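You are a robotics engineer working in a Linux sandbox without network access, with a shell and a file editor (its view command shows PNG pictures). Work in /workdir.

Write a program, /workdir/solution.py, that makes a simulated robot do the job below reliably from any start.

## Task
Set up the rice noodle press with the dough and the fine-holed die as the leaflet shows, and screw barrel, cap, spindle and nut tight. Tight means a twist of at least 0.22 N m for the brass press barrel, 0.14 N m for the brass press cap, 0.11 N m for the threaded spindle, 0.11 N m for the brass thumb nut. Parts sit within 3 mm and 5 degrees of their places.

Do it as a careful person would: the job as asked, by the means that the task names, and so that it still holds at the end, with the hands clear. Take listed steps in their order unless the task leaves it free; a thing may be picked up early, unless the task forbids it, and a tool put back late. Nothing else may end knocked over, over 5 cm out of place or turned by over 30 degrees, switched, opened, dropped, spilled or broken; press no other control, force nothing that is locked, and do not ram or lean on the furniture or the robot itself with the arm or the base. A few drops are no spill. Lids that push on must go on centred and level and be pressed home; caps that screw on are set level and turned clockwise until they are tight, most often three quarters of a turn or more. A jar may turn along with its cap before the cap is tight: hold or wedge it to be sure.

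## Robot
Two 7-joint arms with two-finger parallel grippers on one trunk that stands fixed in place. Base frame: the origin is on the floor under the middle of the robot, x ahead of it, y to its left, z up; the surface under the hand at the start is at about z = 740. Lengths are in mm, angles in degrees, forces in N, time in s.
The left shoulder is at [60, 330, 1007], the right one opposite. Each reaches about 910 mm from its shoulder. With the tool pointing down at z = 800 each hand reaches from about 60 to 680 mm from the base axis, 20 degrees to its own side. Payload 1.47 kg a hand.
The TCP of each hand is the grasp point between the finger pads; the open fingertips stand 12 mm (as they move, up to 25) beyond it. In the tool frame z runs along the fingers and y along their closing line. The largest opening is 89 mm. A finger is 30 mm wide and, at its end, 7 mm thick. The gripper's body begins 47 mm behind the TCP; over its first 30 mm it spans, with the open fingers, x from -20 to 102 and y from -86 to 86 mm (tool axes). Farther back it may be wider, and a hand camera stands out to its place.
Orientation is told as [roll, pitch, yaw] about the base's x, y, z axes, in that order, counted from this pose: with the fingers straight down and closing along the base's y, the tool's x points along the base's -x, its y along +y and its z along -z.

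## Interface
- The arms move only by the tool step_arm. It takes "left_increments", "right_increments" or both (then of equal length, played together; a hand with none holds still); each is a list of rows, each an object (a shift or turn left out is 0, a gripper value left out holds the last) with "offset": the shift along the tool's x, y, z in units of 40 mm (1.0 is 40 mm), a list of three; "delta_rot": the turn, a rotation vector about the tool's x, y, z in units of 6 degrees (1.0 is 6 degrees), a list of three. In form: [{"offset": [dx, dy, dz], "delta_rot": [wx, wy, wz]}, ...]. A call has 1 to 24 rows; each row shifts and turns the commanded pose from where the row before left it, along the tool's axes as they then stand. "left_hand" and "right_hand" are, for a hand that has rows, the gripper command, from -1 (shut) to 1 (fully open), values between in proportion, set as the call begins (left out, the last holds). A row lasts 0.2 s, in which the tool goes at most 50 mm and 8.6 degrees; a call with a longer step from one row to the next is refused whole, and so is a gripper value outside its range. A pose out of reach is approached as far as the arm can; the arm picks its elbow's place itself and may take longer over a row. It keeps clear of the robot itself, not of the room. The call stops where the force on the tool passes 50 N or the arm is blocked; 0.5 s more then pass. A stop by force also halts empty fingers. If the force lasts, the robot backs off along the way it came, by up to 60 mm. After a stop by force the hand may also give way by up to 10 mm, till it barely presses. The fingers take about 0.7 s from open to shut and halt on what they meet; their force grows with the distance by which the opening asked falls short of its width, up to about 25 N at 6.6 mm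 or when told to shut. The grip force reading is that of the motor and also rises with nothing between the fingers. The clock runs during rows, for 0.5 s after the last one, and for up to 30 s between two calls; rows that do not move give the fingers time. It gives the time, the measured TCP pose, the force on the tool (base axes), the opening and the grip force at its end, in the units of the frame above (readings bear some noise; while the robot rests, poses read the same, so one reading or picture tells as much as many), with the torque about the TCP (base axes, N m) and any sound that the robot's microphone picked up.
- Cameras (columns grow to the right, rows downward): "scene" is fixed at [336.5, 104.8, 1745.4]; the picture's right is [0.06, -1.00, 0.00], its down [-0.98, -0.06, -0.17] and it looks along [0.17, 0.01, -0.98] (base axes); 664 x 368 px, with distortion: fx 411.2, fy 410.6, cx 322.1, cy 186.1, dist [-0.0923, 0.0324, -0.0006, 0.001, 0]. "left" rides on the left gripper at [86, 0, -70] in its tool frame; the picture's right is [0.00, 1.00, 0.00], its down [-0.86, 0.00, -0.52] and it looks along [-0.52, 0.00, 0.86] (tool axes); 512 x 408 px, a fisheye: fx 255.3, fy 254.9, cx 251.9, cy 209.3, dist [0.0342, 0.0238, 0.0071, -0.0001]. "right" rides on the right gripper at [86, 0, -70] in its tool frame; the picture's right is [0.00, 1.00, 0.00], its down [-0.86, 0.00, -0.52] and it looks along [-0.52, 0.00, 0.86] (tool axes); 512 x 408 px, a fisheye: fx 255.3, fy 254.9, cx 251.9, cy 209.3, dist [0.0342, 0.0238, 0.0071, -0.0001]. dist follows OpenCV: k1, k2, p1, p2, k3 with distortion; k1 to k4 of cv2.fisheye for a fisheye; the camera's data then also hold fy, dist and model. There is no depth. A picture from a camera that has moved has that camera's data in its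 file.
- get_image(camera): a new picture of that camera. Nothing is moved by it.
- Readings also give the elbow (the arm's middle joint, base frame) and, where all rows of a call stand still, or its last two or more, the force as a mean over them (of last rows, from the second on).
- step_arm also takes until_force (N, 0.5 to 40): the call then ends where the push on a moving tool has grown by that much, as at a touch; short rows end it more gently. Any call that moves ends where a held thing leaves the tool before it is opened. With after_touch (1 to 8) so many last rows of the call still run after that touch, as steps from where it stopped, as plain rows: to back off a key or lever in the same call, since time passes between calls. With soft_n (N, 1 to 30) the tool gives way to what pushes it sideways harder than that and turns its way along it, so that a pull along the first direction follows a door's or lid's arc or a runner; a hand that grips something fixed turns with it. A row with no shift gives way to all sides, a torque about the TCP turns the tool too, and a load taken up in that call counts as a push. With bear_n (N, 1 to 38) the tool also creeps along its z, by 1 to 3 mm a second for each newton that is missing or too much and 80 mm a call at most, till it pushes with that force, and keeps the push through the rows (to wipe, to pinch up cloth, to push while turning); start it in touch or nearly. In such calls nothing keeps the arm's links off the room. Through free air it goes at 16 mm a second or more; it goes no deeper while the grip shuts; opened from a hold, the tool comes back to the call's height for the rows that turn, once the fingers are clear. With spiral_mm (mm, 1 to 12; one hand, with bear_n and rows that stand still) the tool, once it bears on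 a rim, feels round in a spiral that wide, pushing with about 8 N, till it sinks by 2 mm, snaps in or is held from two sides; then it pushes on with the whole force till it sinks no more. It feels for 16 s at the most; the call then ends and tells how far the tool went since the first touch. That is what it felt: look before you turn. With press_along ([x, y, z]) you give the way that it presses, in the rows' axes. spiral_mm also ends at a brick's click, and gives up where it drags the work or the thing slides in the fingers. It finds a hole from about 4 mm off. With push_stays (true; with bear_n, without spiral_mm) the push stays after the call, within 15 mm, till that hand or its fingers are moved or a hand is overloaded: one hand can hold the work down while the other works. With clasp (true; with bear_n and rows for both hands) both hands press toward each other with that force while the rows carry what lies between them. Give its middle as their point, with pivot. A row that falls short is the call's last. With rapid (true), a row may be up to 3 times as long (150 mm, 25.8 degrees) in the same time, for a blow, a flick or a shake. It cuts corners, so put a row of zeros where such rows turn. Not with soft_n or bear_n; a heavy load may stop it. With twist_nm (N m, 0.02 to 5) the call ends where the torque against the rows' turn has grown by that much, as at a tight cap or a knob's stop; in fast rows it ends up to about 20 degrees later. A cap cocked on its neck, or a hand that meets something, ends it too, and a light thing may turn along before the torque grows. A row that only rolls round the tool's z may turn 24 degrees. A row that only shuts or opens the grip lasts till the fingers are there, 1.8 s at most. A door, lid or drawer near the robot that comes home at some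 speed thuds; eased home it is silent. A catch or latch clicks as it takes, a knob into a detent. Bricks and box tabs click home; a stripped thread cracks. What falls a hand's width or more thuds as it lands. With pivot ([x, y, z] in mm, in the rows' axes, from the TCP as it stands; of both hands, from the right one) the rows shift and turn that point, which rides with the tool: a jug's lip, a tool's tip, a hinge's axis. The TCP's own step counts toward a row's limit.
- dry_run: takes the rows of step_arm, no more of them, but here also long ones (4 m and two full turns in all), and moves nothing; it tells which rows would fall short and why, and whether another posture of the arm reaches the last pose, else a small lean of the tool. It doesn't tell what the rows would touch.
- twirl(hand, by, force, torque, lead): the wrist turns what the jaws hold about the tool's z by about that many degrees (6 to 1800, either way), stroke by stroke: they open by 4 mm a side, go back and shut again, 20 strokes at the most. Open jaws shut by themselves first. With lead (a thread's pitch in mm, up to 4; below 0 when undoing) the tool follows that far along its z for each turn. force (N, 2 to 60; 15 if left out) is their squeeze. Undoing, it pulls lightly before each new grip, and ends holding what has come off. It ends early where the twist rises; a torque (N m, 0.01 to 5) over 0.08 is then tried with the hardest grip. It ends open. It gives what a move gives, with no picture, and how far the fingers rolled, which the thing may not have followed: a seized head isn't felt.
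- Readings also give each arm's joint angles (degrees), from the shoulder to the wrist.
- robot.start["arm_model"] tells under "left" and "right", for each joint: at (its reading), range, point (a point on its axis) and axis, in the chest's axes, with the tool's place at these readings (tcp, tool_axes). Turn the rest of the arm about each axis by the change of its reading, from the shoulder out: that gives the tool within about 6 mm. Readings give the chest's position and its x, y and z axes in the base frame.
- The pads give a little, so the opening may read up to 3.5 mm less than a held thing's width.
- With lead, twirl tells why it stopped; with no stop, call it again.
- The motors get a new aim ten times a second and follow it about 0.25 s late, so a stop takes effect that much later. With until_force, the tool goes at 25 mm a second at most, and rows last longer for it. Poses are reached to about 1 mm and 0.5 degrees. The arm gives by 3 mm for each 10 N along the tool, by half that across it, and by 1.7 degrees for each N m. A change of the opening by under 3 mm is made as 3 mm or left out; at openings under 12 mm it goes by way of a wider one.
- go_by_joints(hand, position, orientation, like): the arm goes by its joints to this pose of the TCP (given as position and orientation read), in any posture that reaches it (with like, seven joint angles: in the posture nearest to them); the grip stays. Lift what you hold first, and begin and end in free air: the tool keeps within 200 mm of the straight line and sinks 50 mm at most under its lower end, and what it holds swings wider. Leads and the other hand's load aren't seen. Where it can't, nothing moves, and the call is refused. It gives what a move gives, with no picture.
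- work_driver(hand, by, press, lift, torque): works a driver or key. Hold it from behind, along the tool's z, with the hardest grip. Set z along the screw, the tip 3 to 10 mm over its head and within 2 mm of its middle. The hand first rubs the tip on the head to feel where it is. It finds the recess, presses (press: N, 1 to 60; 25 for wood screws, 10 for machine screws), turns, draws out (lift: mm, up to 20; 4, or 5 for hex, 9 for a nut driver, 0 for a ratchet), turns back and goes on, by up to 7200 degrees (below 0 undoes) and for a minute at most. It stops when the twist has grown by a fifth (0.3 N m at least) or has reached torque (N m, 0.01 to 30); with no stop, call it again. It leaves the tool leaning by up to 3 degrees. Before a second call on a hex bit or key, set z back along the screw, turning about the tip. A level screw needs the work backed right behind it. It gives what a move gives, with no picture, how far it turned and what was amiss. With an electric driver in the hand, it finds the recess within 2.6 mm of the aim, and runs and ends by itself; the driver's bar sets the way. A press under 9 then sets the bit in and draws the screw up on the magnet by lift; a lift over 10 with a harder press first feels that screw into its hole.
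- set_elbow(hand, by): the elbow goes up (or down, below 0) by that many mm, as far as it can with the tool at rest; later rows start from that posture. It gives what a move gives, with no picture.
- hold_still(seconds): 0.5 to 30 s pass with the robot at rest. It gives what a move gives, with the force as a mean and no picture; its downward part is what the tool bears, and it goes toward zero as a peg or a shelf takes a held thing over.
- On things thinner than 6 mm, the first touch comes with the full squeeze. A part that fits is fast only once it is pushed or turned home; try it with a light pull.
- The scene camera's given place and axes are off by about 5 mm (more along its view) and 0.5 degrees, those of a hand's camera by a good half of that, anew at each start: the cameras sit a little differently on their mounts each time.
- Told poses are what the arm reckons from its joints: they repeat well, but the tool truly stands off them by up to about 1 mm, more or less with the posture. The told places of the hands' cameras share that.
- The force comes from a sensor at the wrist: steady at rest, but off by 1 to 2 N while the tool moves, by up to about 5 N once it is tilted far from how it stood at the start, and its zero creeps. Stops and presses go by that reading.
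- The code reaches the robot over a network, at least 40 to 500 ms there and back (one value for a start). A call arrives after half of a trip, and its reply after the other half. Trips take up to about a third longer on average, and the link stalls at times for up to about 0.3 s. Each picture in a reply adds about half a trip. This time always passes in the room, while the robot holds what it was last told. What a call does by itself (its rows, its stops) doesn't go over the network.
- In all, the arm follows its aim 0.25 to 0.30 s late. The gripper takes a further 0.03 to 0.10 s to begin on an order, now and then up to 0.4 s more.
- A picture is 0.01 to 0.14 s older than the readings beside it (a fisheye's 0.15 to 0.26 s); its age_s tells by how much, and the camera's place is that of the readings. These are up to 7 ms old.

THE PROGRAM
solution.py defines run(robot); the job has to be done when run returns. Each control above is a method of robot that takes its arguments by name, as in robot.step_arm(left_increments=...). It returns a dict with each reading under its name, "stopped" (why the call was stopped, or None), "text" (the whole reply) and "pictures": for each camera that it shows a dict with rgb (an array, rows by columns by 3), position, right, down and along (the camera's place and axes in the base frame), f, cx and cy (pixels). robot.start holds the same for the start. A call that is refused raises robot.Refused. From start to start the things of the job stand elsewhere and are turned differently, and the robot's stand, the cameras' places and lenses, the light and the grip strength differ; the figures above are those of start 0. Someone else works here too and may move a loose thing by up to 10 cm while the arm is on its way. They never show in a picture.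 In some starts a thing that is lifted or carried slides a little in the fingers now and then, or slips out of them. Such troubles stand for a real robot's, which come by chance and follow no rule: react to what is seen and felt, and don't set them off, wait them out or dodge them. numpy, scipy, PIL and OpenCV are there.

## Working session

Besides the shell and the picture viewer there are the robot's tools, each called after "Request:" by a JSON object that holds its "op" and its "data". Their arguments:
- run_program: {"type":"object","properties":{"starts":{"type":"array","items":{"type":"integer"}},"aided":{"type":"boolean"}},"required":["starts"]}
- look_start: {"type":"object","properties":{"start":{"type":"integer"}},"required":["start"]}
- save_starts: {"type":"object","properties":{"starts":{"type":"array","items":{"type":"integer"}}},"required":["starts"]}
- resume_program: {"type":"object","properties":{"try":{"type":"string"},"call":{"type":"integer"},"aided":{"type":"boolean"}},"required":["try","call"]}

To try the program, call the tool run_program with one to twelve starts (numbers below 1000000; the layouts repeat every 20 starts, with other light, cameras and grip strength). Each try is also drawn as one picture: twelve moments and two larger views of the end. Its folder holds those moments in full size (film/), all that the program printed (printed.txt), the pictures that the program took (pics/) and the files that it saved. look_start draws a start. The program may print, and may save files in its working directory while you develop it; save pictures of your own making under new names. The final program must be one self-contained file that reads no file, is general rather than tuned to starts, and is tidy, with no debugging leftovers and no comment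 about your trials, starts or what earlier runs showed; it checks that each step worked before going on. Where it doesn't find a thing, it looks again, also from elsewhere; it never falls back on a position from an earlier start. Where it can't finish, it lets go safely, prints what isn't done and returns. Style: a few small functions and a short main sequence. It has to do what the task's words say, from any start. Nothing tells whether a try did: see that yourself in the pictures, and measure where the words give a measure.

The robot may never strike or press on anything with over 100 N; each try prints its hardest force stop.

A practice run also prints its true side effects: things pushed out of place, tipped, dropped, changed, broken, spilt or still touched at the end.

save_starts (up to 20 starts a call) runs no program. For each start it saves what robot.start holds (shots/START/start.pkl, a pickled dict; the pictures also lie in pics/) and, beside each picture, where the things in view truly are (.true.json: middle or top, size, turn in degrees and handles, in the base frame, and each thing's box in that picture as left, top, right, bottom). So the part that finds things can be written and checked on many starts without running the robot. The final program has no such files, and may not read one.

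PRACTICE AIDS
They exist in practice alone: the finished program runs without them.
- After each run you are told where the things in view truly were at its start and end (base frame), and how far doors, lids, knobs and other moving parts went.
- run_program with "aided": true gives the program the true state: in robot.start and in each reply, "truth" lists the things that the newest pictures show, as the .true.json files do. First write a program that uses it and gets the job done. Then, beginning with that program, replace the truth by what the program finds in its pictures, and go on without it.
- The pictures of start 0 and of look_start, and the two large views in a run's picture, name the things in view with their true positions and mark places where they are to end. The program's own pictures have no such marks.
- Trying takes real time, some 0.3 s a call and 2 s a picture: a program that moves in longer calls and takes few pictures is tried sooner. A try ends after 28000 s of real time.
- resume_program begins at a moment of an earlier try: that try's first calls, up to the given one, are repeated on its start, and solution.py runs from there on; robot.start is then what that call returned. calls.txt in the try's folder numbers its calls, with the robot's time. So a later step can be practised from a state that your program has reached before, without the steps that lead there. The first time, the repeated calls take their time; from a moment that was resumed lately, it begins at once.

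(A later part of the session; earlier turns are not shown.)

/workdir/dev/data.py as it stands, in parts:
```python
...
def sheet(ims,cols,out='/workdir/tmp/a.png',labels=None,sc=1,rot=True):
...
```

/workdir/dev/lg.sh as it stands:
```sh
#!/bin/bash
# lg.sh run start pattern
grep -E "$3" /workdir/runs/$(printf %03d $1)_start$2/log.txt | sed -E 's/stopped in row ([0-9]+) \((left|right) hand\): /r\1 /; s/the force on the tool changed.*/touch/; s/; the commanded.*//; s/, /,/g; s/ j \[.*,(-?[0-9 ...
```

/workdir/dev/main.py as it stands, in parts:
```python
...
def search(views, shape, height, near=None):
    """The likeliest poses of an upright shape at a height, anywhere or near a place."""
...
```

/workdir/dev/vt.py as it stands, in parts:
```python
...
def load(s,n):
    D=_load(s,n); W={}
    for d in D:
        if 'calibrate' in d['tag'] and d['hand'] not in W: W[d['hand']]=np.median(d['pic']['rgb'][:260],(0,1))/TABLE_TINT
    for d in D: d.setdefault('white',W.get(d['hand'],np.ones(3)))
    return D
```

Request:
{"op": "run_program", "data": {"starts": [0,1,2,3,4,5,6], "aided": true}}

```text
start 0: the program ran to its end; ended at 365 s after 196 calls; force stops 0; side effects: none; picture: runs/015_start0/film.png
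truly, at the start (base frame, mm): three-legged press stand middle [625.0, 89.0, 787.0], turned -87.0 degrees; fine-holed die middle [380.0, 205.0, 763.0], turned 85.0 degrees; rice dough roll middle [480.0, 137.0, 771.0], turned 93.0 degrees; steel piston middle [672.0, -47.0, 755.0], turned -137.0 degrees; press crank middle [490.0, 27.0, 765.0], turned -97.0 degrees; brass press barrel middle [625.0, 240.0, 785.0], turned 24.0 degrees; brass press cap middle [562.0, -47.0, 757.0], turned -11.0 degrees; threaded spindle middle [366.0, 44.0, 796.0], turned 85.0 degrees; brass thumb nut middle [449.0, -106.0, 747.0], turned 103.0 degrees; tiffin spoon middle [392.0, 368.0, 811.0], turned -90.0 degrees; tiffin fork middle [456.0, 368.0, 811.0], turned -90.0 degrees; star die middle [387.0, 287.0, 763.0], turned 85.0 degrees; wide-holed die middle [373.0, 123.0, 763.0], turned 85.0 degrees; wooden die board middle [377.0, 169.0, 758.0], turned -95.0 degrees; wooden cutlery block middle [424.0, 370.0, 758.0], turned -90.0 degrees; small steel saucer middle [480.0, 137.0, 745.0], turned 93.0 degrees
truly, at the end (base frame, mm): three-legged press stand middle [625.0, 89.0, 787.0], turned -87.0 degrees; fine-holed die middle [380.0, 205.0, 763.0], turned 85.0 degrees; rice dough roll middle [480.0, 137.0, 771.0], turned 93.0 degrees; steel piston middle [672.0, -47.0, 755.0], turned -137.0 degrees; press crank middle [490.0, 19.0, 765.0], turned -97.0 degrees; brass press barrel middle [522.0, 247.0, 785.0], turned 22.0 degrees; brass press cap middle [403.0, -40.0, 757.0], turned 76.0 degrees; threaded spindle middle [366.0, 44.0, 796.0], turned 85.0 degrees; brass thumb nut middle [449.0, -106.0, 747.0], turned 103.0 degrees; wide-holed die middle [373.0, 123.0, 763.0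], turned 85.0 degrees; small steel saucer middle [480.0, 137.0, 745.0], turned 93.0 degrees; wooden die board middle [377.0, 169.0, 758.0], turned -95.0 degrees; folded blue t-shirt middle [449.0, -333.0, 750.0], turned -91.0 degrees; folded blue t-shirt middle [439.0, -337.0, 771.0], turned -89.0 degrees; star die middle [387.0, 287.0, 763.0], turned 85.0 degrees; blue t-shirt middle [684.0, -308.0, 768.0], its own corners (two of the hem, then the upper outer ends) [[621.0, -290.0, 742.0], [650.0, -377.0, 742.0], [680.0, -404.0, 741.0], [640.0, -226.0, 741.0]], the middle of its top edge [784.0, -329.0, 742.0], 20% lying open
barrel at [606. 253.  45.] 0 seen 0.57 [ 0.7 -0.7 -0. ] 0
barrel HELD 202.9 [-0.2  0.   0.1] 0
cap at [492.  46.  22.] 11 seen 0.53 [ 0.1  0.3 -0.3] 10
cap HELD 347.8 [ 0.3 -0.3  0.7] 11
calls 196 time 364.8 cpu 82

start 1: the program ran to its end; ended at 461 s after 241 calls; force stops 0; side effects: none; picture: runs/015_start1/film.png
truly, at the start (base frame, mm): three-legged press stand middle [530.0, 16.0, 787.0], turned -90.0 degrees; fine-holed die middle [327.0, 115.0, 763.0], turned 95.0 degrees; rice dough roll middle [474.0, 167.0, 771.0], turned 112.0 degrees; steel piston middle [665.0, -63.0, 755.0], turned 158.0 degrees; press crank middle [447.0, -124.0, 765.0], turned 89.0 degrees; brass press barrel middle [609.0, 198.0, 785.0], turned 23.0 degrees; brass press cap middle [544.0, -125.0, 757.0], turned 15.0 degrees; threaded spindle middle [340.0, -45.0, 796.0], turned 95.0 degrees; brass thumb nut middle [683.0, 96.0, 747.0], turned 32.0 degrees; tiffin fork middle [406.0, 318.0, 811.0], turned -90.0 degrees; tiffin spoon middle [342.0, 318.0, 811.0], turned -90.0 degrees; small steel saucer middle [474.0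, 167.0, 745.0], turned 112.0 degrees; star die middle [320.0, 197.0, 763.0], turned 95.0 degrees; folded blue t-shirt middle [389.0, -387.0, 771.0], turned -89.0 degrees; tiffin carrier lid middle [524.0, 310.0, 754.0], turned 90.0 degrees; wooden cutlery block middle [374.0, 320.0, 758.0], turned -90.0 degrees
truly, at the end (base frame, mm): three-legged press stand middle [530.0, 16.0, 787.0], turned -90.0 degrees; fine-holed die middle [327.0, 115.0, 763.0], turned 95.0 degrees; rice dough roll middle [402.0, 224.0, 767.0], turned 56.0 degrees; steel piston middle [665.0, -63.0, 755.0], turned 158.0 degrees; press crank middle [401.0, -137.0, 765.0], turned -152.0 degrees; brass press barrel middle [609.0, 198.0, 785.0], turned 23.0 degrees; brass press cap middle [544.0, -125.0, 757.0], turned 15.0 degrees; threaded spindle middle [340.0, -45.0, 796.0], turned 95.0 degrees; brass thumb nut middle [683.0, 96.0, 747.0], turned 32.0 degrees; tiffin fork middle [406.0, 318.0, 811.0], turned -90.0 degrees; star die middle [314.0, 197.0, 763.0], turned 100.0 degrees; small steel saucer middle [474.0, 167.0, 745.0], turned 112.0 degrees; wooden cutlery block middle [374.0, 320.0, 758.0], turned -90.0 degrees; tiffin spoon middle [342.0, 318.0, 811.0], turned -90.0 degrees; tiffin carrier lid middle [524.0, 310.0, 754.0], turned 90.0 degrees; wooden die board middle [330.0, 79.0, 758.0], turned -85.0 degrees
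crank at [ 484. -205.   11.] 90 seen 0.54 [-1.  -0.9  1.1] 90
crank HELD 296.7 [ 2.6  0.4 -0.4] 0
dough at [422. 263.  20.] 90 seen 0.46 [-0.2 -0.1  0.5] 90
dough HELD 446.1 [ 0.2 -0.1 -1.9] 1
calls 241 time 460.8 cpu 210

start 2: the program ran to its end; ended at 661 s after 322 calls; force stops 0; side effects: none; picture: runs/015_start2/film.png
truly, at the start (base frame, mm): three-legged press stand middle [588.0, 23.0, 787.0], turned -88.0 degrees; fine-holed die middle [365.0, 60.0, 763.0], turned 86.0 degrees; rice dough roll middle [473.0, 177.0, 771.0], turned 110.0 degrees; steel piston middle [641.0, -131.0, 755.0], turned -38.0 degrees; press crank middle [442.0, -81.0, 765.0], turned -102.0 degrees; brass press barrel middle [602.0, 189.0, 785.0], turned -166.0 degrees; brass press cap middle [528.0, -134.0, 757.0], turned 74.0 degrees; threaded spindle middle [355.0, -100.0, 796.0], turned 86.0 degrees; brass thumb nut middle [284.0, -53.0, 747.0], turned -103.0 degrees; tiffin spoon middle [342.0, 318.0, 811.0], turned -90.0 degrees; tiffin fork middle [406.0, 318.0, 811.0], turned -90.0 degrees; star die middle [370.0, 142.0, 763.0], turned 86.0 degrees; wide-holed die middle [360.0, -21.0, 763.0], turned 86.0 degrees; wooden cutlery block middle [374.0, 320.0, 758.0], turned -90.0 degrees; small steel saucer middle [473.0, 177.0, 745.0], turned 110.0 degrees; wooden die board middle [363.0, 25.0, 758.0], turned -94.0 degrees
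truly, at the end (base frame, mm): three-legged press stand middle [588.0, 23.0, 787.0], turned -88.0 degrees; fine-holed die middle [365.0, 61.0, 763.0], turned 86.0 degrees; rice dough roll middle [473.0, 177.0, 771.0], turned 110.0 degrees; steel piston middle [595.0, -87.0, 755.0], turned 62.0 degrees; press crank middle [442.0, -81.0, 765.0], turned -102.0 degrees; brass press barrel middle [602.0, 189.0, 785.0], turned -166.0 degrees; brass press cap middle [528.0, -134.0, 757.0], turned 74.0 degrees; threaded spindle middle [359.0, -59.0, 779.0], turned -169.0 degrees; brass thumb nut middle [284.0, -53.0, 747.0], turned -103.0 degrees; leaflet middle [796.0, 49.0, 873.0], turned -92.0 degrees; wide-holed die middle [360.0, -21.0, 763.0], turned 86.0 degrees; wooden die board middle [363.0, 25.0, 758.0], turned -94.0 degrees; blue t-shirt middle [634.0, -358.0, 768.0], its own corners (two of the hem, then the upper outer ends) [[571.0, -340.0, 742.0], [600.0, -427.0, 742.0], [630.0, -454.0, 741.0], [590.0, -276.0, 741.0]], the middle of its top edge [734.0, -379.0, 742.0], 20% lying open; small steel saucer middle [473.0, 177.0, 745.0], turned 110.0 degrees; tiffin fork middle [406.0, 318.0, 811.0], turned -90.0 degrees; tiffin spoon middle [342.0, 318.0, 811.0], turned -90.0 degrees
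TROUBLE 259 531.5 :find_part the spindle is nowhere to be seen
piston at [ 663. -153.   15.] 0 seen 0.53 [ 0.1 -0.   0.2] 0
piston HELD 638.9 [-0.4  0.3 -0.1] 0
calls 322 time 660.7 cpu 133

start 3: the program ran to its end; ended at 378 s after 188 calls; force stops 0; side effects: none; picture: runs/015_start3/film.png
truly, at the start (base frame, mm): three-legged press stand middle [538.0, 37.0, 787.0], turned -83.0 degrees; fine-holed die middle [386.0, 72.0, 763.0], turned 92.0 degrees; rice dough roll middle [560.0, 191.0, 771.0], turned 93.0 degrees; steel piston middle [634.0, -100.0, 755.0], turned -119.0 degrees; press crank middle [399.0, -196.0, 765.0], turned 129.0 degrees; brass press barrel middle [668.0, 189.0, 785.0], turned -149.0 degrees; brass press cap middle [531.0, -104.0, 757.0], turned 152.0 degrees; threaded spindle middle [391.0, -89.0, 796.0], turned 92.0 degrees; brass thumb nut middle [470.0, 209.0, 747.0], turned 32.0 degrees; tiffin spoon middle [392.0, 318.0, 811.0], turned -90.0 degrees; tiffin fork middle [456.0, 318.0, 811.0], turned -90.0 degrees; wide-holed die middle [389.0, -10.0, 763.0], turned 92.0 degrees; star die middle [384.0, 154.0, 763.0], turned 92.0 degrees; wooden cutlery block middle [424.0, 320.0, 758.0], turned -90.0 degrees; wooden die board middle [387.0, 36.0, 758.0], turned -88.0 degrees; folded blue t-shirt middle [439.0, -387.0, 771.0], turned -89.0 degrees
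truly, at the end (base frame, mm): three-legged press stand middle [538.0, 37.0, 787.0], turned -83.0 degrees; fine-holed die middle [696.0, 77.0, 741.0], turned 34.0 degrees; rice dough roll middle [560.0, 191.0, 771.0], turned 93.0 degrees; steel piston middle [634.0, -100.0, 755.0], turned -119.0 degrees; press crank middle [399.0, -196.0, 765.0], turned 129.0 degrees; brass press barrel middle [668.0, 189.0, 785.0], turned -149.0 degrees; brass press cap middle [531.0, -104.0, 757.0], turned 152.0 degrees; threaded spindle middle [391.0, -89.0, 796.0], turned 92.0 degrees; brass thumb nut middle [353.0, 248.0, 747.0], turned 32.0 degrees; small steel saucer middle [560.0, 191.0, 745.0], turned 93.0 degrees; leaflet middle [872.0, 52.0, 873.0], turned -92.0 degrees; tiffin carrier lid middle [574.0, 310.0, 754.0], turned 90.0 degrees; wooden die board middle [387.0, 36.0, 758.0], turned -88.0 degrees; wide-holed die middle [389.0, -10.0, 763.0], turned 92.0 degrees; star die middle [384.0, 154.0, 763.0], turned 92.0 degrees; folded blue t-shirt middle [439.0, -387.0, 771.0], turned -89.0 degrees
nut at [368. 257.   7.] 0 seen 0.55 [-0.3 -1.   0.4] 0
nut HELD 241.2 [-0.9  0.1  0. ] 0
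die at [385.  68.  23.] 0 seen 0.77 [-0.7 -0.7  0.5] 0
die HELD 360.4 [ 0.   0.3 -0.1] 0
calls 188 time 378.1 cpu 43

start 4: the program ran to its end; ended at 372 s after 171 calls; force stops 0; side effects: none; picture: runs/015_start4/film.png
truly, at the start (base frame, mm): three-legged press stand middle [511.0, 39.0, 787.0], turned -90.0 degrees; fine-holed die middle [332.0, 63.0, 763.0], turned 98.0 degrees; rice dough roll middle [444.0, 175.0, 771.0], turned 91.0 degrees; steel piston middle [623.0, -154.0, 755.0], turned 93.0 degrees; press crank middle [414.0, -164.0, 765.0], turned -4.0 degrees; brass press barrel middle [632.0, 245.0, 785.0], turned -108.0 degrees; brass press cap middle [537.0, -98.0, 757.0], turned 52.0 degrees; threaded spindle middle [354.0, -97.0, 796.0], turned 98.0 degrees; brass thumb nut middle [582.0, 159.0, 747.0], turned -95.0 degrees; tiffin fork middle [406.0, 318.0, 811.0], turned -90.0 degrees; tiffin spoon middle [342.0, 318.0, 811.0], turned -90.0 degrees; wooden cutlery block middle [374.0, 320.0, 758.0], turned -90.0 degrees; star die middle [321.0, 144.0, 763.0], turned 98.0 degrees; small steel saucer middle [444.0, 175.0, 745.0], turned 91.0 degrees; tiffin carrier lid middle [524.0, 310.0, 754.0], turned 90.0 degrees; sauce cup middle [434.0, 422.0, 755.0], turned 90.0 degrees
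truly, at the end (base frame, mm): three-legged press stand middle [511.0, 39.0, 787.0], turned -90.0 degrees; fine-holed die middle [332.0, 63.0, 763.0], turned 98.0 degrees; rice dough roll middle [444.0, 175.0, 771.0], turned 91.0 degrees; steel piston middle [623.0, -154.0, 755.0], turned 93.0 degrees; press crank middle [414.0, -164.0, 765.0], turned -4.0 degrees; brass press barrel middle [628.0, 389.0, 766.0], turned -43.0 degrees; brass press cap middle [551.0, -173.0, 757.0], turned 13.0 degrees; brass thumb nut middle [582.0, 159.0, 747.0], turned -95.0 degrees; blue t-shirt middle [634.0, -358.0, 768.0], its own corners (two of the hem, then the upper outer ends) [[571.0, -340.0, 742.0], [600.0, -427.0, 742.0], [630.0, -454.0, 741.0], [590.0, -275.0, 741.0]], the middle of its top edge [734.0, -379.0, 742.0], 20% lying open; folded blue t-shirt middle [389.0, -387.0, 771.0], turned -89.0 degrees; folded blue t-shirt middle [399.0, -382.0, 750.0], turned -91.0 degrees; wooden die board middle [337.0, 27.0, 758.0], turned -82.0 degrees; small steel saucer middle [444.0, 175.0, 745.0], turned 91.0 degrees; leaflet middle [838.0, 101.0, 873.0], turned -94.0 degrees
barrel at [627. 391.  26.] 90 seen 0.54 [-0.2  0.  -0.6] 90
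TROUBLE 110 220.2 :pick>pick_toppled>close_on the fingers did not close on the barrel
cap at [ 547. -169.   22.] 129 seen 0.53 [ 0.6 -1.1  0. ] 129
TROUBLE 171 372.0 :pick>hand_over>present>travel stopped in row 4 (left hand): the held thing left the tool; the commanded pose is now the 
calls 171 time 372.0 cpu 78

start 5: the program ran to its end; ended at 518 s after 256 calls; force stops 0; side effects: none; picture: runs/015_start5/film.png
truly, at the start (base frame, mm): three-legged press stand middle [570.0, -63.0, 787.0], turned -83.0 degrees; fine-holed die middle [338.0, 17.0, 763.0], turned 94.0 degrees; rice dough roll middle [468.0, 84.0, 771.0], turned 82.0 degrees; steel piston middle [626.0, -217.0, 755.0], turned -112.0 degrees; press crank middle [404.0, -268.0, 765.0], turned 40.0 degrees; brass press barrel middle [596.0, 65.0, 785.0], turned 178.0 degrees; brass press cap middle [543.0, -233.0, 757.0], turned -72.0 degrees; threaded spindle middle [349.0, -144.0, 796.0], turned 94.0 degrees; brass thumb nut middle [446.0, -39.0, 747.0], turned 61.0 degrees; tiffin fork middle [406.0, 218.0, 811.0], turned -90.0 degrees; tiffin spoon middle [342.0, 218.0, 811.0], turned -90.0 degrees; star die middle [332.0, 99.0, 763.0], turned 94.0 degrees; small steel saucer middle [468.0, 84.0, 745.0], turned 82.0 degrees; wooden cutlery block middle [374.0, 220.0, 758.0], turned -90.0 degrees; wide-holed die middle [343.0, -65.0, 763.0], turned 94.0 degrees; wooden die board middle [340.0, -19.0, 758.0], turned -86.0 degrees
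truly, at the end (base frame, mm): three-legged press stand middle [570.0, -63.0, 787.0], turned -83.0 degrees; fine-holed die middle [338.0, 17.0, 763.0], turned 94.0 degrees; rice dough roll middle [547.0, 104.0, 767.0], turned 91.0 degrees; steel piston middle [626.0, -217.0, 755.0], turned -112.0 degrees; press crank middle [437.0, -144.0, 765.0], turned 29.0 degrees; brass press barrel middle [596.0, 65.0, 785.0], turned 178.0 degrees; brass press cap middle [543.0, -233.0, 757.0], turned -72.0 degrees; threaded spindle middle [349.0, -144.0, 796.0], turned 94.0 degrees; brass thumb nut middle [446.0, -39.0, 747.0], turned 61.0 degrees; small steel saucer middle [468.0, 84.0, 745.0], turned 82.0 degrees; tiffin carrier lid middle [524.0, 210.0, 754.0], turned 90.0 degrees; tiffin fork middle [406.0, 218.0, 811.0], turned -90.0 degrees; wooden cutlery block middle [374.0, 220.0, 758.0], turned -90.0 degrees; star die middle [332.0, 99.0, 763.0], turned 94.0 degrees; tiffin spoon middle [342.0, 218.0, 811.0], turned -90.0 degrees; wooden die board middle [340.0, -19.0, 758.0], turned -86.0 degrees
crank at [ 527. -173.   11.] 90 seen 0.51 [ 1.3 -0.4  1.1] 90
crank HELD 336.3 [-10.6   0.6  18.1] 23
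dough at [526. 125.  20.] 90 seen 0.5 [ 0.2 -0.9  0.6] 90
dough HELD 500.4 [ 1.5  0.2 -0.2] 1
calls 256 time 517.6 cpu 203

start 6: the program ran to its end; ended at 319 s after 184 calls; force stops 0; side effects: none; picture: runs/015_start6/film.png
truly, at the start (base frame, mm): three-legged press stand middle [609.0, 28.0, 787.0], turned -85.0 degrees; fine-holed die middle [395.0, 162.0, 763.0], turned 95.0 degrees; rice dough roll middle [509.0, 180.0, 771.0], turned 90.0 degrees; steel piston middle [669.0, -108.0, 755.0], turned -86.0 degrees; press crank middle [426.0, -119.0, 765.0], turned -48.0 degrees; brass press barrel middle [690.0, 193.0, 785.0], turned -86.0 degrees; brass press cap middle [603.0, 189.0, 757.0], turned -14.0 degrees; threaded spindle middle [409.0, 2.0, 796.0], turned 95.0 degrees; brass thumb nut middle [530.0, -142.0, 747.0], turned 169.0 degrees; tiffin fork middle [456.0, 318.0, 811.0], turned -90.0 degrees; tiffin spoon middle [392.0, 318.0, 811.0], turned -90.0 degrees; star die middle [387.0, 244.0, 763.0], turned 95.0 degrees; wooden cutlery block middle [424.0, 320.0, 758.0], turned -90.0 degrees; small steel saucer middle [509.0, 180.0, 745.0], turned 90.0 degrees; tiffin carrier lid middle [574.0, 310.0, 754.0], turned 90.0 degrees; wooden die board middle [398.0, 126.0, 758.0], turned -85.0 degrees
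truly, at the end (base frame, mm): three-legged press stand middle [609.0, 28.0, 787.0], turned -85.0 degrees; fine-holed die middle [395.0, 162.0, 763.0], turned 95.0 degrees; rice dough roll middle [509.0, 180.0, 771.0], turned 90.0 degrees; steel piston middle [497.0, -64.0, 755.0], turned 52.0 degrees; press crank middle [426.0, -119.0, 765.0], turned -48.0 degrees; brass press barrel middle [690.0, 193.0, 785.0], turned -86.0 degrees; brass press cap middle [603.0, 189.0, 757.0], turned -14.0 degrees; threaded spindle middle [371.0, 31.0, 753.0], turned -85.0 degrees; brass thumb nut middle [530.0, -142.0, 747.0], turned 169.0 degrees; wide-holed die middle [403.0, 81.0, 763.0], turned 95.0 degrees; wooden die board middle [399.0, 126.0, 758.0], turned -84.0 degrees; small steel saucer middle [509.0, 180.0, 745.0], turned 90.0 degrees; tiffin spoon middle [392.0, 318.0, 811.0], turned -90.0 degrees; tiffin fork middle [456.0, 318.0, 811.0], turned -90.0 degrees; folded blue t-shirt middle [449.0, -382.0, 750.0], turned -91.0 degrees; star die middle [388.0, 244.0, 763.0], turned 96.0 degrees
spindle at [370.  31.  13.] 93 seen 0.26 [1.7 0.5 1.6] 93
TROUBLE 110 173.7 :pick>pick_toppled>close_on the fingers did not close on the spindle
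piston at [655. -85.  15.] 0 seen 0.54 [ 1.2  0.7 -0.2] 0
piston HELD 299.6 [-0.1 -1.2 -0.1] 0
calls 184 time 319.3 cpu 39
```

```bash
cd /workdir; dev/lg.sh 15 4 'pick_toppled|present' 170 | grep -v "park" | cut -d' ' -f1- | sed 's/:pick>//' | tail -22; echo; dev/lg.sh 15 6 'pick_toppled' 170 | tail -7| sed 's/:pick>//'; echo; dev/lg.sh 15 1 'hand_over' 175 | sed 's/:pick>hand_over//' | grep -v "park\|LOOK\|settle" | head -24
cat > tmp/x1.py <<'E'
import sys; sys.path.insert(0,'/workdir/dev')
from vt import *
import re
ims=[];L=[]
for a in sys.argv[2:]:
    s,pat,*sl=a.split(',')
    D=[d for d in load(int(s),sys.argv[1]) if re.search(pat,d['tag'])]
    for d in ([D[int(i)] for i in sl] if sl else D): ims.append(d['pic']['rgb']); L.append(f"{s} {d['n']} {d['tag'][-28:]}")
sheet(ims,4,labels=L,rot=False,sc=.9)
E
python tmp/x1.py 15 4,pick_toppled 6,pick_toppled 2,look_closely,1 1,hand_over '5,^:$,0' '5,pick_upright$,1' 6,look_closely,0,1
```

```text
102 199.2 pick_toppled>travel>move l [626.1,391.1,925.1] [0.3,-0.1,-35.3] F [-0.2,0.3,-0.4] T [-0.05,-0.03,-0.01] w 88.8 0.1 j7 112
103 202.4 pick_toppled>travel>move l [632.9,397.7,925.0] [-0.3,0.0,-132.6] F [-0.1,-0.3,0.2] T [0.04,-0.02,0.01] w 69.9 0.0 j7 23
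104 207.1 pick_toppled>travel>move l [633.6,399.0,833.7] [0.2,-0.4,-132.3] F [-0.2,-0.1,-0.3] T [0.02,-0.02,0.01] w 69.9 0.0 j7 19
105 208.1 pick_toppled>settle>move l [633.8,398.0,833.8] [0.2,0.1,-131.9] F [-0.2,-0.3,0.0] T [0.03,-0.02,0.01] w 69.9 0.1 j7 20
106 211.9 pick_toppled>move l [633.6,397.7,778.2] [0.1,0.0,-132.4] F [0.0,-0.1,0.3] T [0.01,-0.04,0.0] w 69.9 0.0 j7 16
107 212.9 pick_toppled>look l [633.5,397.9,778.4] [0.2,0.0,-132.4] F [-0.2,-0.1,0.2] T [0.02,-0.02,0.0] w 69.9 0.1 j7 16
108 LOOK 27 pick_toppled ring [506.5 39. ] -90.0 known [507.2 38.5 0. ]
109 219.1 pick_toppled>close_on>grip l [634.5,398.1,778.9] [-0.4,0.0,-132.8] F [-1.4,0.7,2.8] T [0.11,-0.07,-0.01] w 57.0 20.5 j7 16
110 220.2 pick_toppled>close_on>grip l [634.4,397.7,778.3] [-0.4,0.0,-132.8] F [0.0,-0.1,0.1] T [0.01,-0.01,0.0] w 69.9 0.1 j7 16
TROUBLE pick_toppled>close_on the fingers did not close on the barrel
164 356.8 pick_toppled>travel>move l [537.8,-175.0,922.3] [0.3,0.2,27.9] F [-0.1,0.2,-0.1] T [-0.04,-0.02,0.01] w 78.1 0.0 j7 -111
165 361.9 pick_toppled>travel>move l [537.6,-175.5,841.3] [-0.2,-0.1,27.9] F [0.1,0.1,0.2] T [-0.03,0.0,0.0] w 78.1 0.0 j7 -114
166 363.0 pick_toppled>settle>move l [537.7,-175.4,841.8] [0.3,0.2,27.9] F [-0.2,-0.2,-0.1] T [0.01,-0.03,0.01] w 78.1 0.0 j7 -113
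167 366.8 pick_toppled>move l [537.9,-174.6,781.3] [-0.1,-0.1,27.9] F [0.1,-0.1,0.3] T [0.0,0.01,0.01] w 78.1 0.1 j7 -114
168 367.8 pick_toppled>look l [538.0,-174.8,781.8] [-0.2,-0.1,27.9] F [0.0,-0.1,0.0] T [0.0,0.0,0.01] w 78.1 0.0 j7 -114
169 LOOK 37 pick_toppled ring [506.5 39. ] -90.0 known [507.2 38.5 0. ]
170 370.2 pick_toppled>close_on>grip l [537.7,-175.1,781.8] [-0.1,-0.1,27.9] F [0.2,-0.1,0.2] T [0.0,0.01,0.0] w 60.3 20.6 j7 -114
171 372.0 hand_over>present>travel>move l [537.7,-175.1,903.3] [-0.1,0.0,27.9] F [0.0,0.0,-0.1] T [-0.02,-0.01,0.0] w 0.0 16.5 j7 -112 !! r4 the held thing left the
TROUBLE hand_over>present>travel r4 the held thing left the tool

105 169.8 pick_toppled>move l [384.5,32.5,797.9] [0.5,12.0,-174.7] F [-0.3,0.3,1.1] T [0.08,0.01,0.03] w 29.5 0.0 j7 76 !! r4 touch
106 170.6 pick_toppled>move l [384.3,32.4,800.4] [0.5,11.9,-174.7] F [-0.1,-0.6,0.0] T [0.08,0.0,0.01] w 29.5 0.0 j7 76
107 171.4 pick_toppled>look l [384.3,32.3,800.5] [0.4,12.0,-174.7] F [-0.1,-0.5,-0.1] T [0.07,-0.02,0.02] w 29.5 0.1 j7 76
108 LOOK 27 pick_toppled ring [604.5 27.6] -85.0 known [605.2 29.1 0. ]
109 172.5 pick_toppled>close_on>grip l [384.3,32.3,800.5] [0.4,11.9,-174.7] F [0.0,-0.6,-0.1] T [0.09,-0.01,0.02] w 0.0 18.3 j7 76
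110 173.7 pick_toppled>close_on>grip l [384.3,32.3,800.5] [0.4,11.9,-174.7] F [-0.1,-0.6,-0.3] T [0.08,-0.02,0.02] w 30.0 0.0 j7 76
TROUBLE pick_toppled>close_on the fingers did not close on the spindle

111 220.0 >present>travel>move r [486.9,-167.6,940.3] [0.3,-12.1,2.7] F [0.2,-0.5,-0.8] T [0.11,0.01,0.01] w 19.6 26.7 j7 -159
112 225.5 >present>travel>move r [418.4,-58.7,946.9] [0.4,-37.6,-174.3] F [-0.2,-0.7,-0.9] T [0.06,-0.02,-0.07] w 19.6 26.5 j7 27
113 228.8 >present>travel>move r [380.2,-0.2,951.1] [0.2,-50.8,89.8] F [-0.3,-0.8,-0.8] T [0.07,0.01,-0.04] w 19.6 27.1 j7 65
115 234.2 >move l [451.2,107.0,1018.5] [50.8,1.7,178.5] F [0.2,-0.5,0.2] T [0.09,-0.03,0.15] w 42.3 0.1 j7 -22
119 241.4 >move l [450.8,5.9,935.9] [50.9,1.9,178.5] F [0.1,-0.3,0.1] T [0.07,-0.04,0.16] w 42.3 0.0 j7 -30
122 244.4 >look l [451.1,7.0,935.9] [51.3,1.4,179.0] F [0.2,-0.3,0.0] T [0.05,-0.04,0.15] w 42.3 0.1 j7 -30
124 245.6 >look r [380.1,0.1,950.7] [-0.1,-51.0,90.2] F [-0.2,-0.2,-0.8] T [0.01,0.02,-0.03] w 19.6 27.0 j7 65
126 247.3 >close_on>grip l [451.1,7.0,935.7] [51.3,1.4,178.7] F [-0.1,0.2,0.2] T [0.26,-0.06,0.06] w 24.1 26.9 j7 -30
127 248.4 >grip r [380.1,0.0,950.7] [-0.1,-50.9,90.3] F [-0.3,-0.1,0.1] T [0.01,-0.01,-0.04] w 35.7 0.0 j7 65
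128 249.7 >move r [380.1,-77.5,1012.9] [-0.2,-50.9,90.3] F [-0.1,0.1,0.0] T [0.01,-0.01,-0.02] w 35.7 0.2 j7 71
130 255.8 >travel>move l [451.2,6.8,935.6] [-0.2,0.5,-151.8] F [0.2,-0.1,0.1] T [0.03,-0.01,0.01] w 24.1 26.9 j7 70
216 416.2 >present>travel>move l [418.8,267.9,939.0] [0.0,0.1,-59.1] F [-0.2,0.3,-0.7] T [-0.04,-0.03,0.01] w 34.6 3.2 j7 124
217 418.7 >present>travel>move l [380.3,-0.2,945.7] [0.1,-44.9,-90.1] F [0.2,-0.1,-0.6] T [0.07,-0.04,0.14] w 34.6 3.7 j7 73
219 423.9 >move r [379.0,-131.6,1055.9] [-45.1,0.2,-179.7] F [-0.9,0.0,-0.1] T [0.01,-0.07,-0.11] w 58.8 0.0 j7 -15
221 428.9 >move r [380.9,-39.3,964.2] [-44.6,0.0,-180.0] F [-0.2,-0.2,0.2] T [0.01,-0.01,-0.05] w 58.8 0.1 j7 -18
224 431.9 >look r [379.9,-39.8,964.2] [-45.1,0.1,180.0] F [-0.6,-0.2,0.1] T [0.03,-0.05,-0.09] w 58.8 0.1 j7 -19
226 433.1 >look l [379.7,0.0,944.8] [0.0,-44.9,-89.9] F [-0.2,0.0,-0.7] T [0.06,-0.08,0.19] w 34.6 3.4 j7 73
228 434.8 >close_on>grip r [379.9,-40.0,964.4] [-45.2,0.1,179.9] F [-0.8,-1.0,0.4] T [0.1,-0.02,-0.09] w 36.0 7.4 j7 -19
229 435.9 >grip l [379.9,0.2,944.8] [0.1,-45.0,-90.4] F [0.1,0.0,0.2] T [0.05,-0.05,0.15] w 58.4 0.0 j7 73
230 437.4 >move l [380.3,71.3,1015.0] [-0.2,-45.0,-89.8] F [-0.1,-0.2,0.3] T [0.08,-0.07,0.18] w 58.4 0.0 j7 79
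232 443.2 >travel>move r [380.3,-40.3,968.0] [0.2,0.0,161.4] F [-0.6,-0.3,-0.7] T [0.05,-0.1,-0.03] w 34.6 3.9 j7 49
233 444.3 >travel>move r [380.1,-39.9,964.4] [0.2,0.0,161.5] F [-0.6,-0.4,-0.6] T [0.06,-0.09,-0.02] w 34.6 4.6 j7 49
```

View /workdir/tmp/a.png

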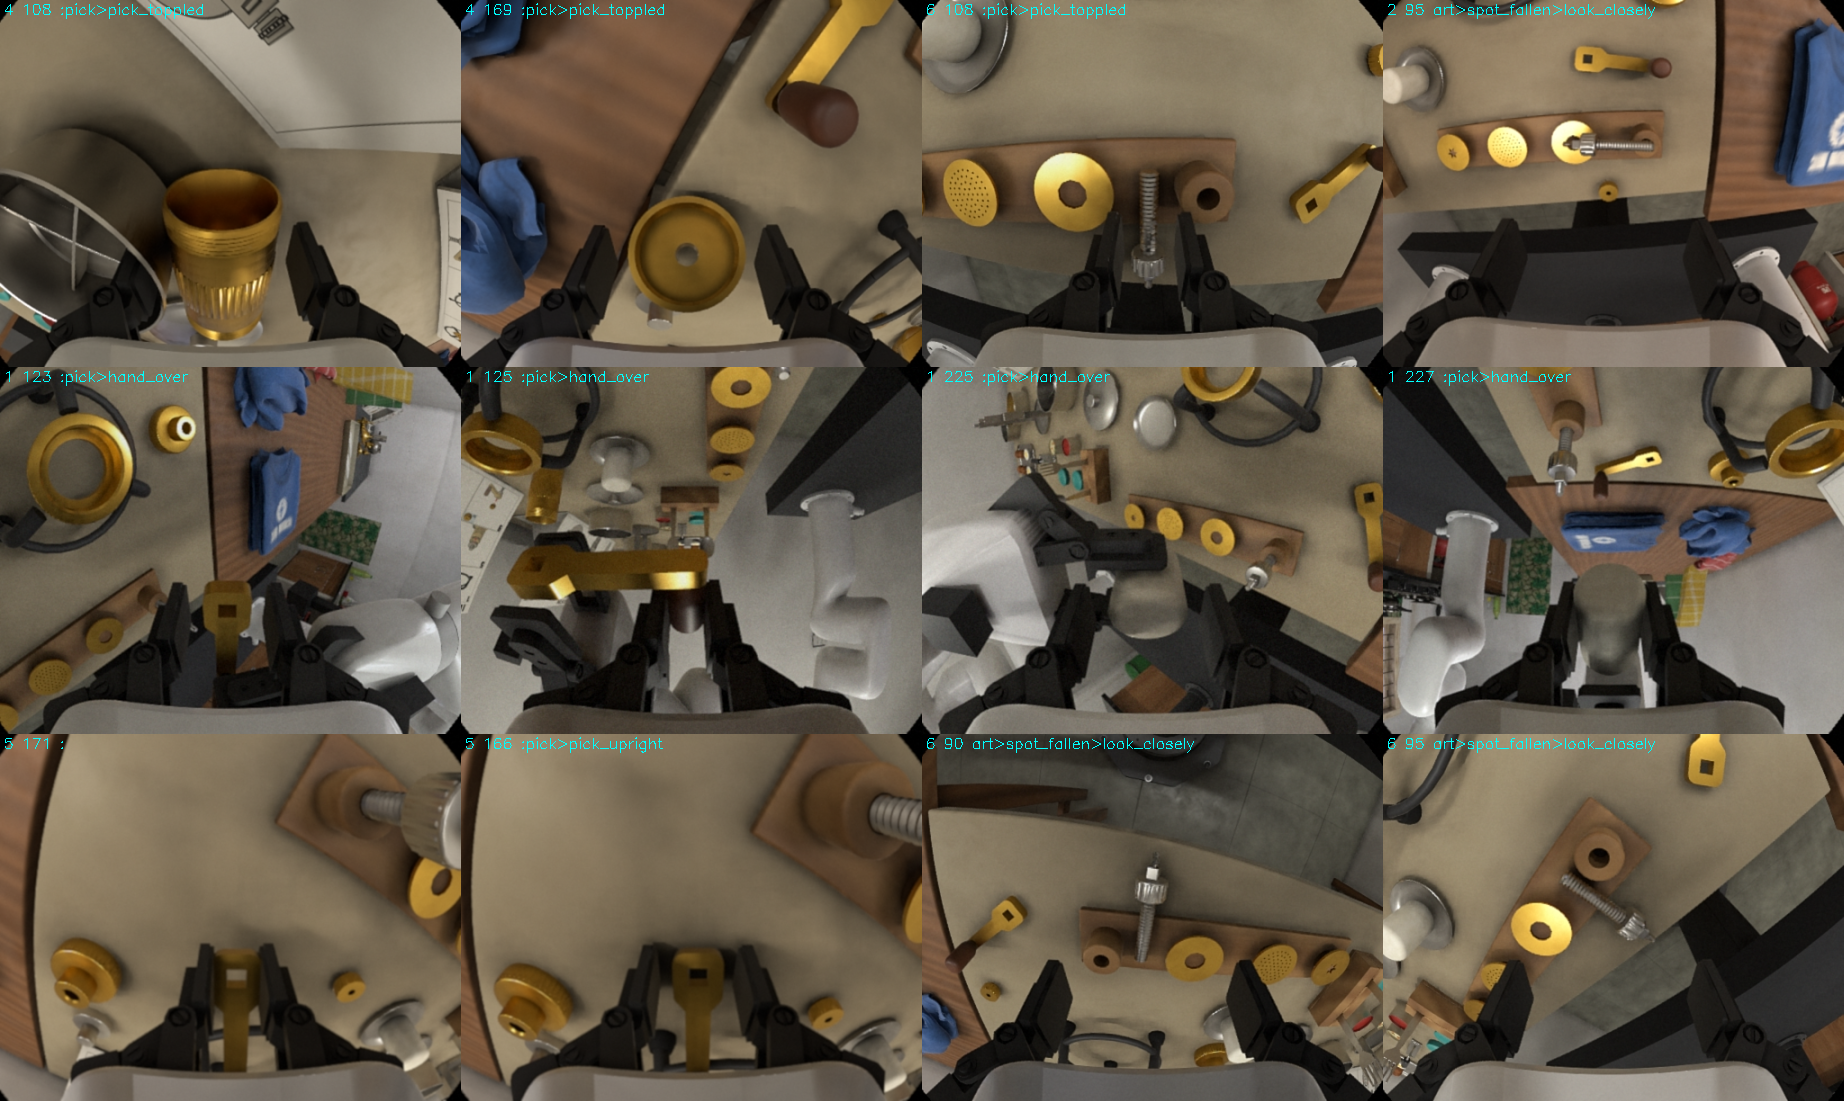

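```bash
cd /workdir; ls; ls dev tmp runs | head -150; wc -l dev/*.py
```

```text
dev
pics
runs
shots
solution.py
start0
tmp
dev:
aided1.py
ba.py
build.sh
cam.py
data.py
drop.py
ed.py
fall.py
lg.sh
lib0.py
main.py
main_012.py
main_013.py
mont.py
p1.py
vis.py
vt.py
wrap.py

runs:
002_start0
003_start0
004_start0
005_start0
006_start0
007_start0
008_start0
009_start1
009_start10
009_start18
009_start5
010_start10
011_start1
011_start12
011_start13
011_start15
011_start17
011_start2
011_start3
011_start5
011_start7
011_start8
012_start10
012_start16
012_start4
013_start0
013_start10
013_start11
013_start12
013_start14
013_start16
013_start17
013_start18
013_start19
013_start4
013_start6
013_start9
014_start1
014_start11
014_start13
014_start15
014_start16
014_start18
014_start19
014_start2
014_start3
014_start5
014_start7
014_start8
015_start0
015_start1
015_start2
015_start3
015_start4
015_start5
015_start6

tmp:
a.png
b.png
ba.py
ba2.py
fallen.pkl
m.py
m0.png
m11.pkl
m12.png
m18.png
m6.png
mock.py
mounts.pkl
mounts6.pkl
mountsall.pkl
s1.py
s2.py
s3.py
s4.py
s5.py
s6.py
s7.py
s8.py
t1.py
t10.py
t11.py
t12.py
t13.py
t14.py
t15.py
t2.py
t3.py
t4.py
t5.py
t6.py
t7.py
t8.py
t9.py
u1.py
u2.py
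u3.py
v1.py
v2.py
v3.py
v4.py
v5.py
v6.py
v7.py
v8.py
v9.py
w1.py
w2.py
w3.py
w4.py
w5.py
x1.py
   214 dev/aided1.py
    16 dev/ba.py
    29 dev/cam.py
    25 dev/data.py
    27 dev/drop.py
     9 dev/ed.py
    71 dev/fall.py
   107 dev/lib0.py
  1169 dev/main.py
   887 dev/main_012.py
   937 dev/main_013.py
    19 dev/mont.py
   256 dev/p1.py
   147 dev/vis.py
    30 dev/vt.py
    61 dev/wrap.py
  4004 total
```

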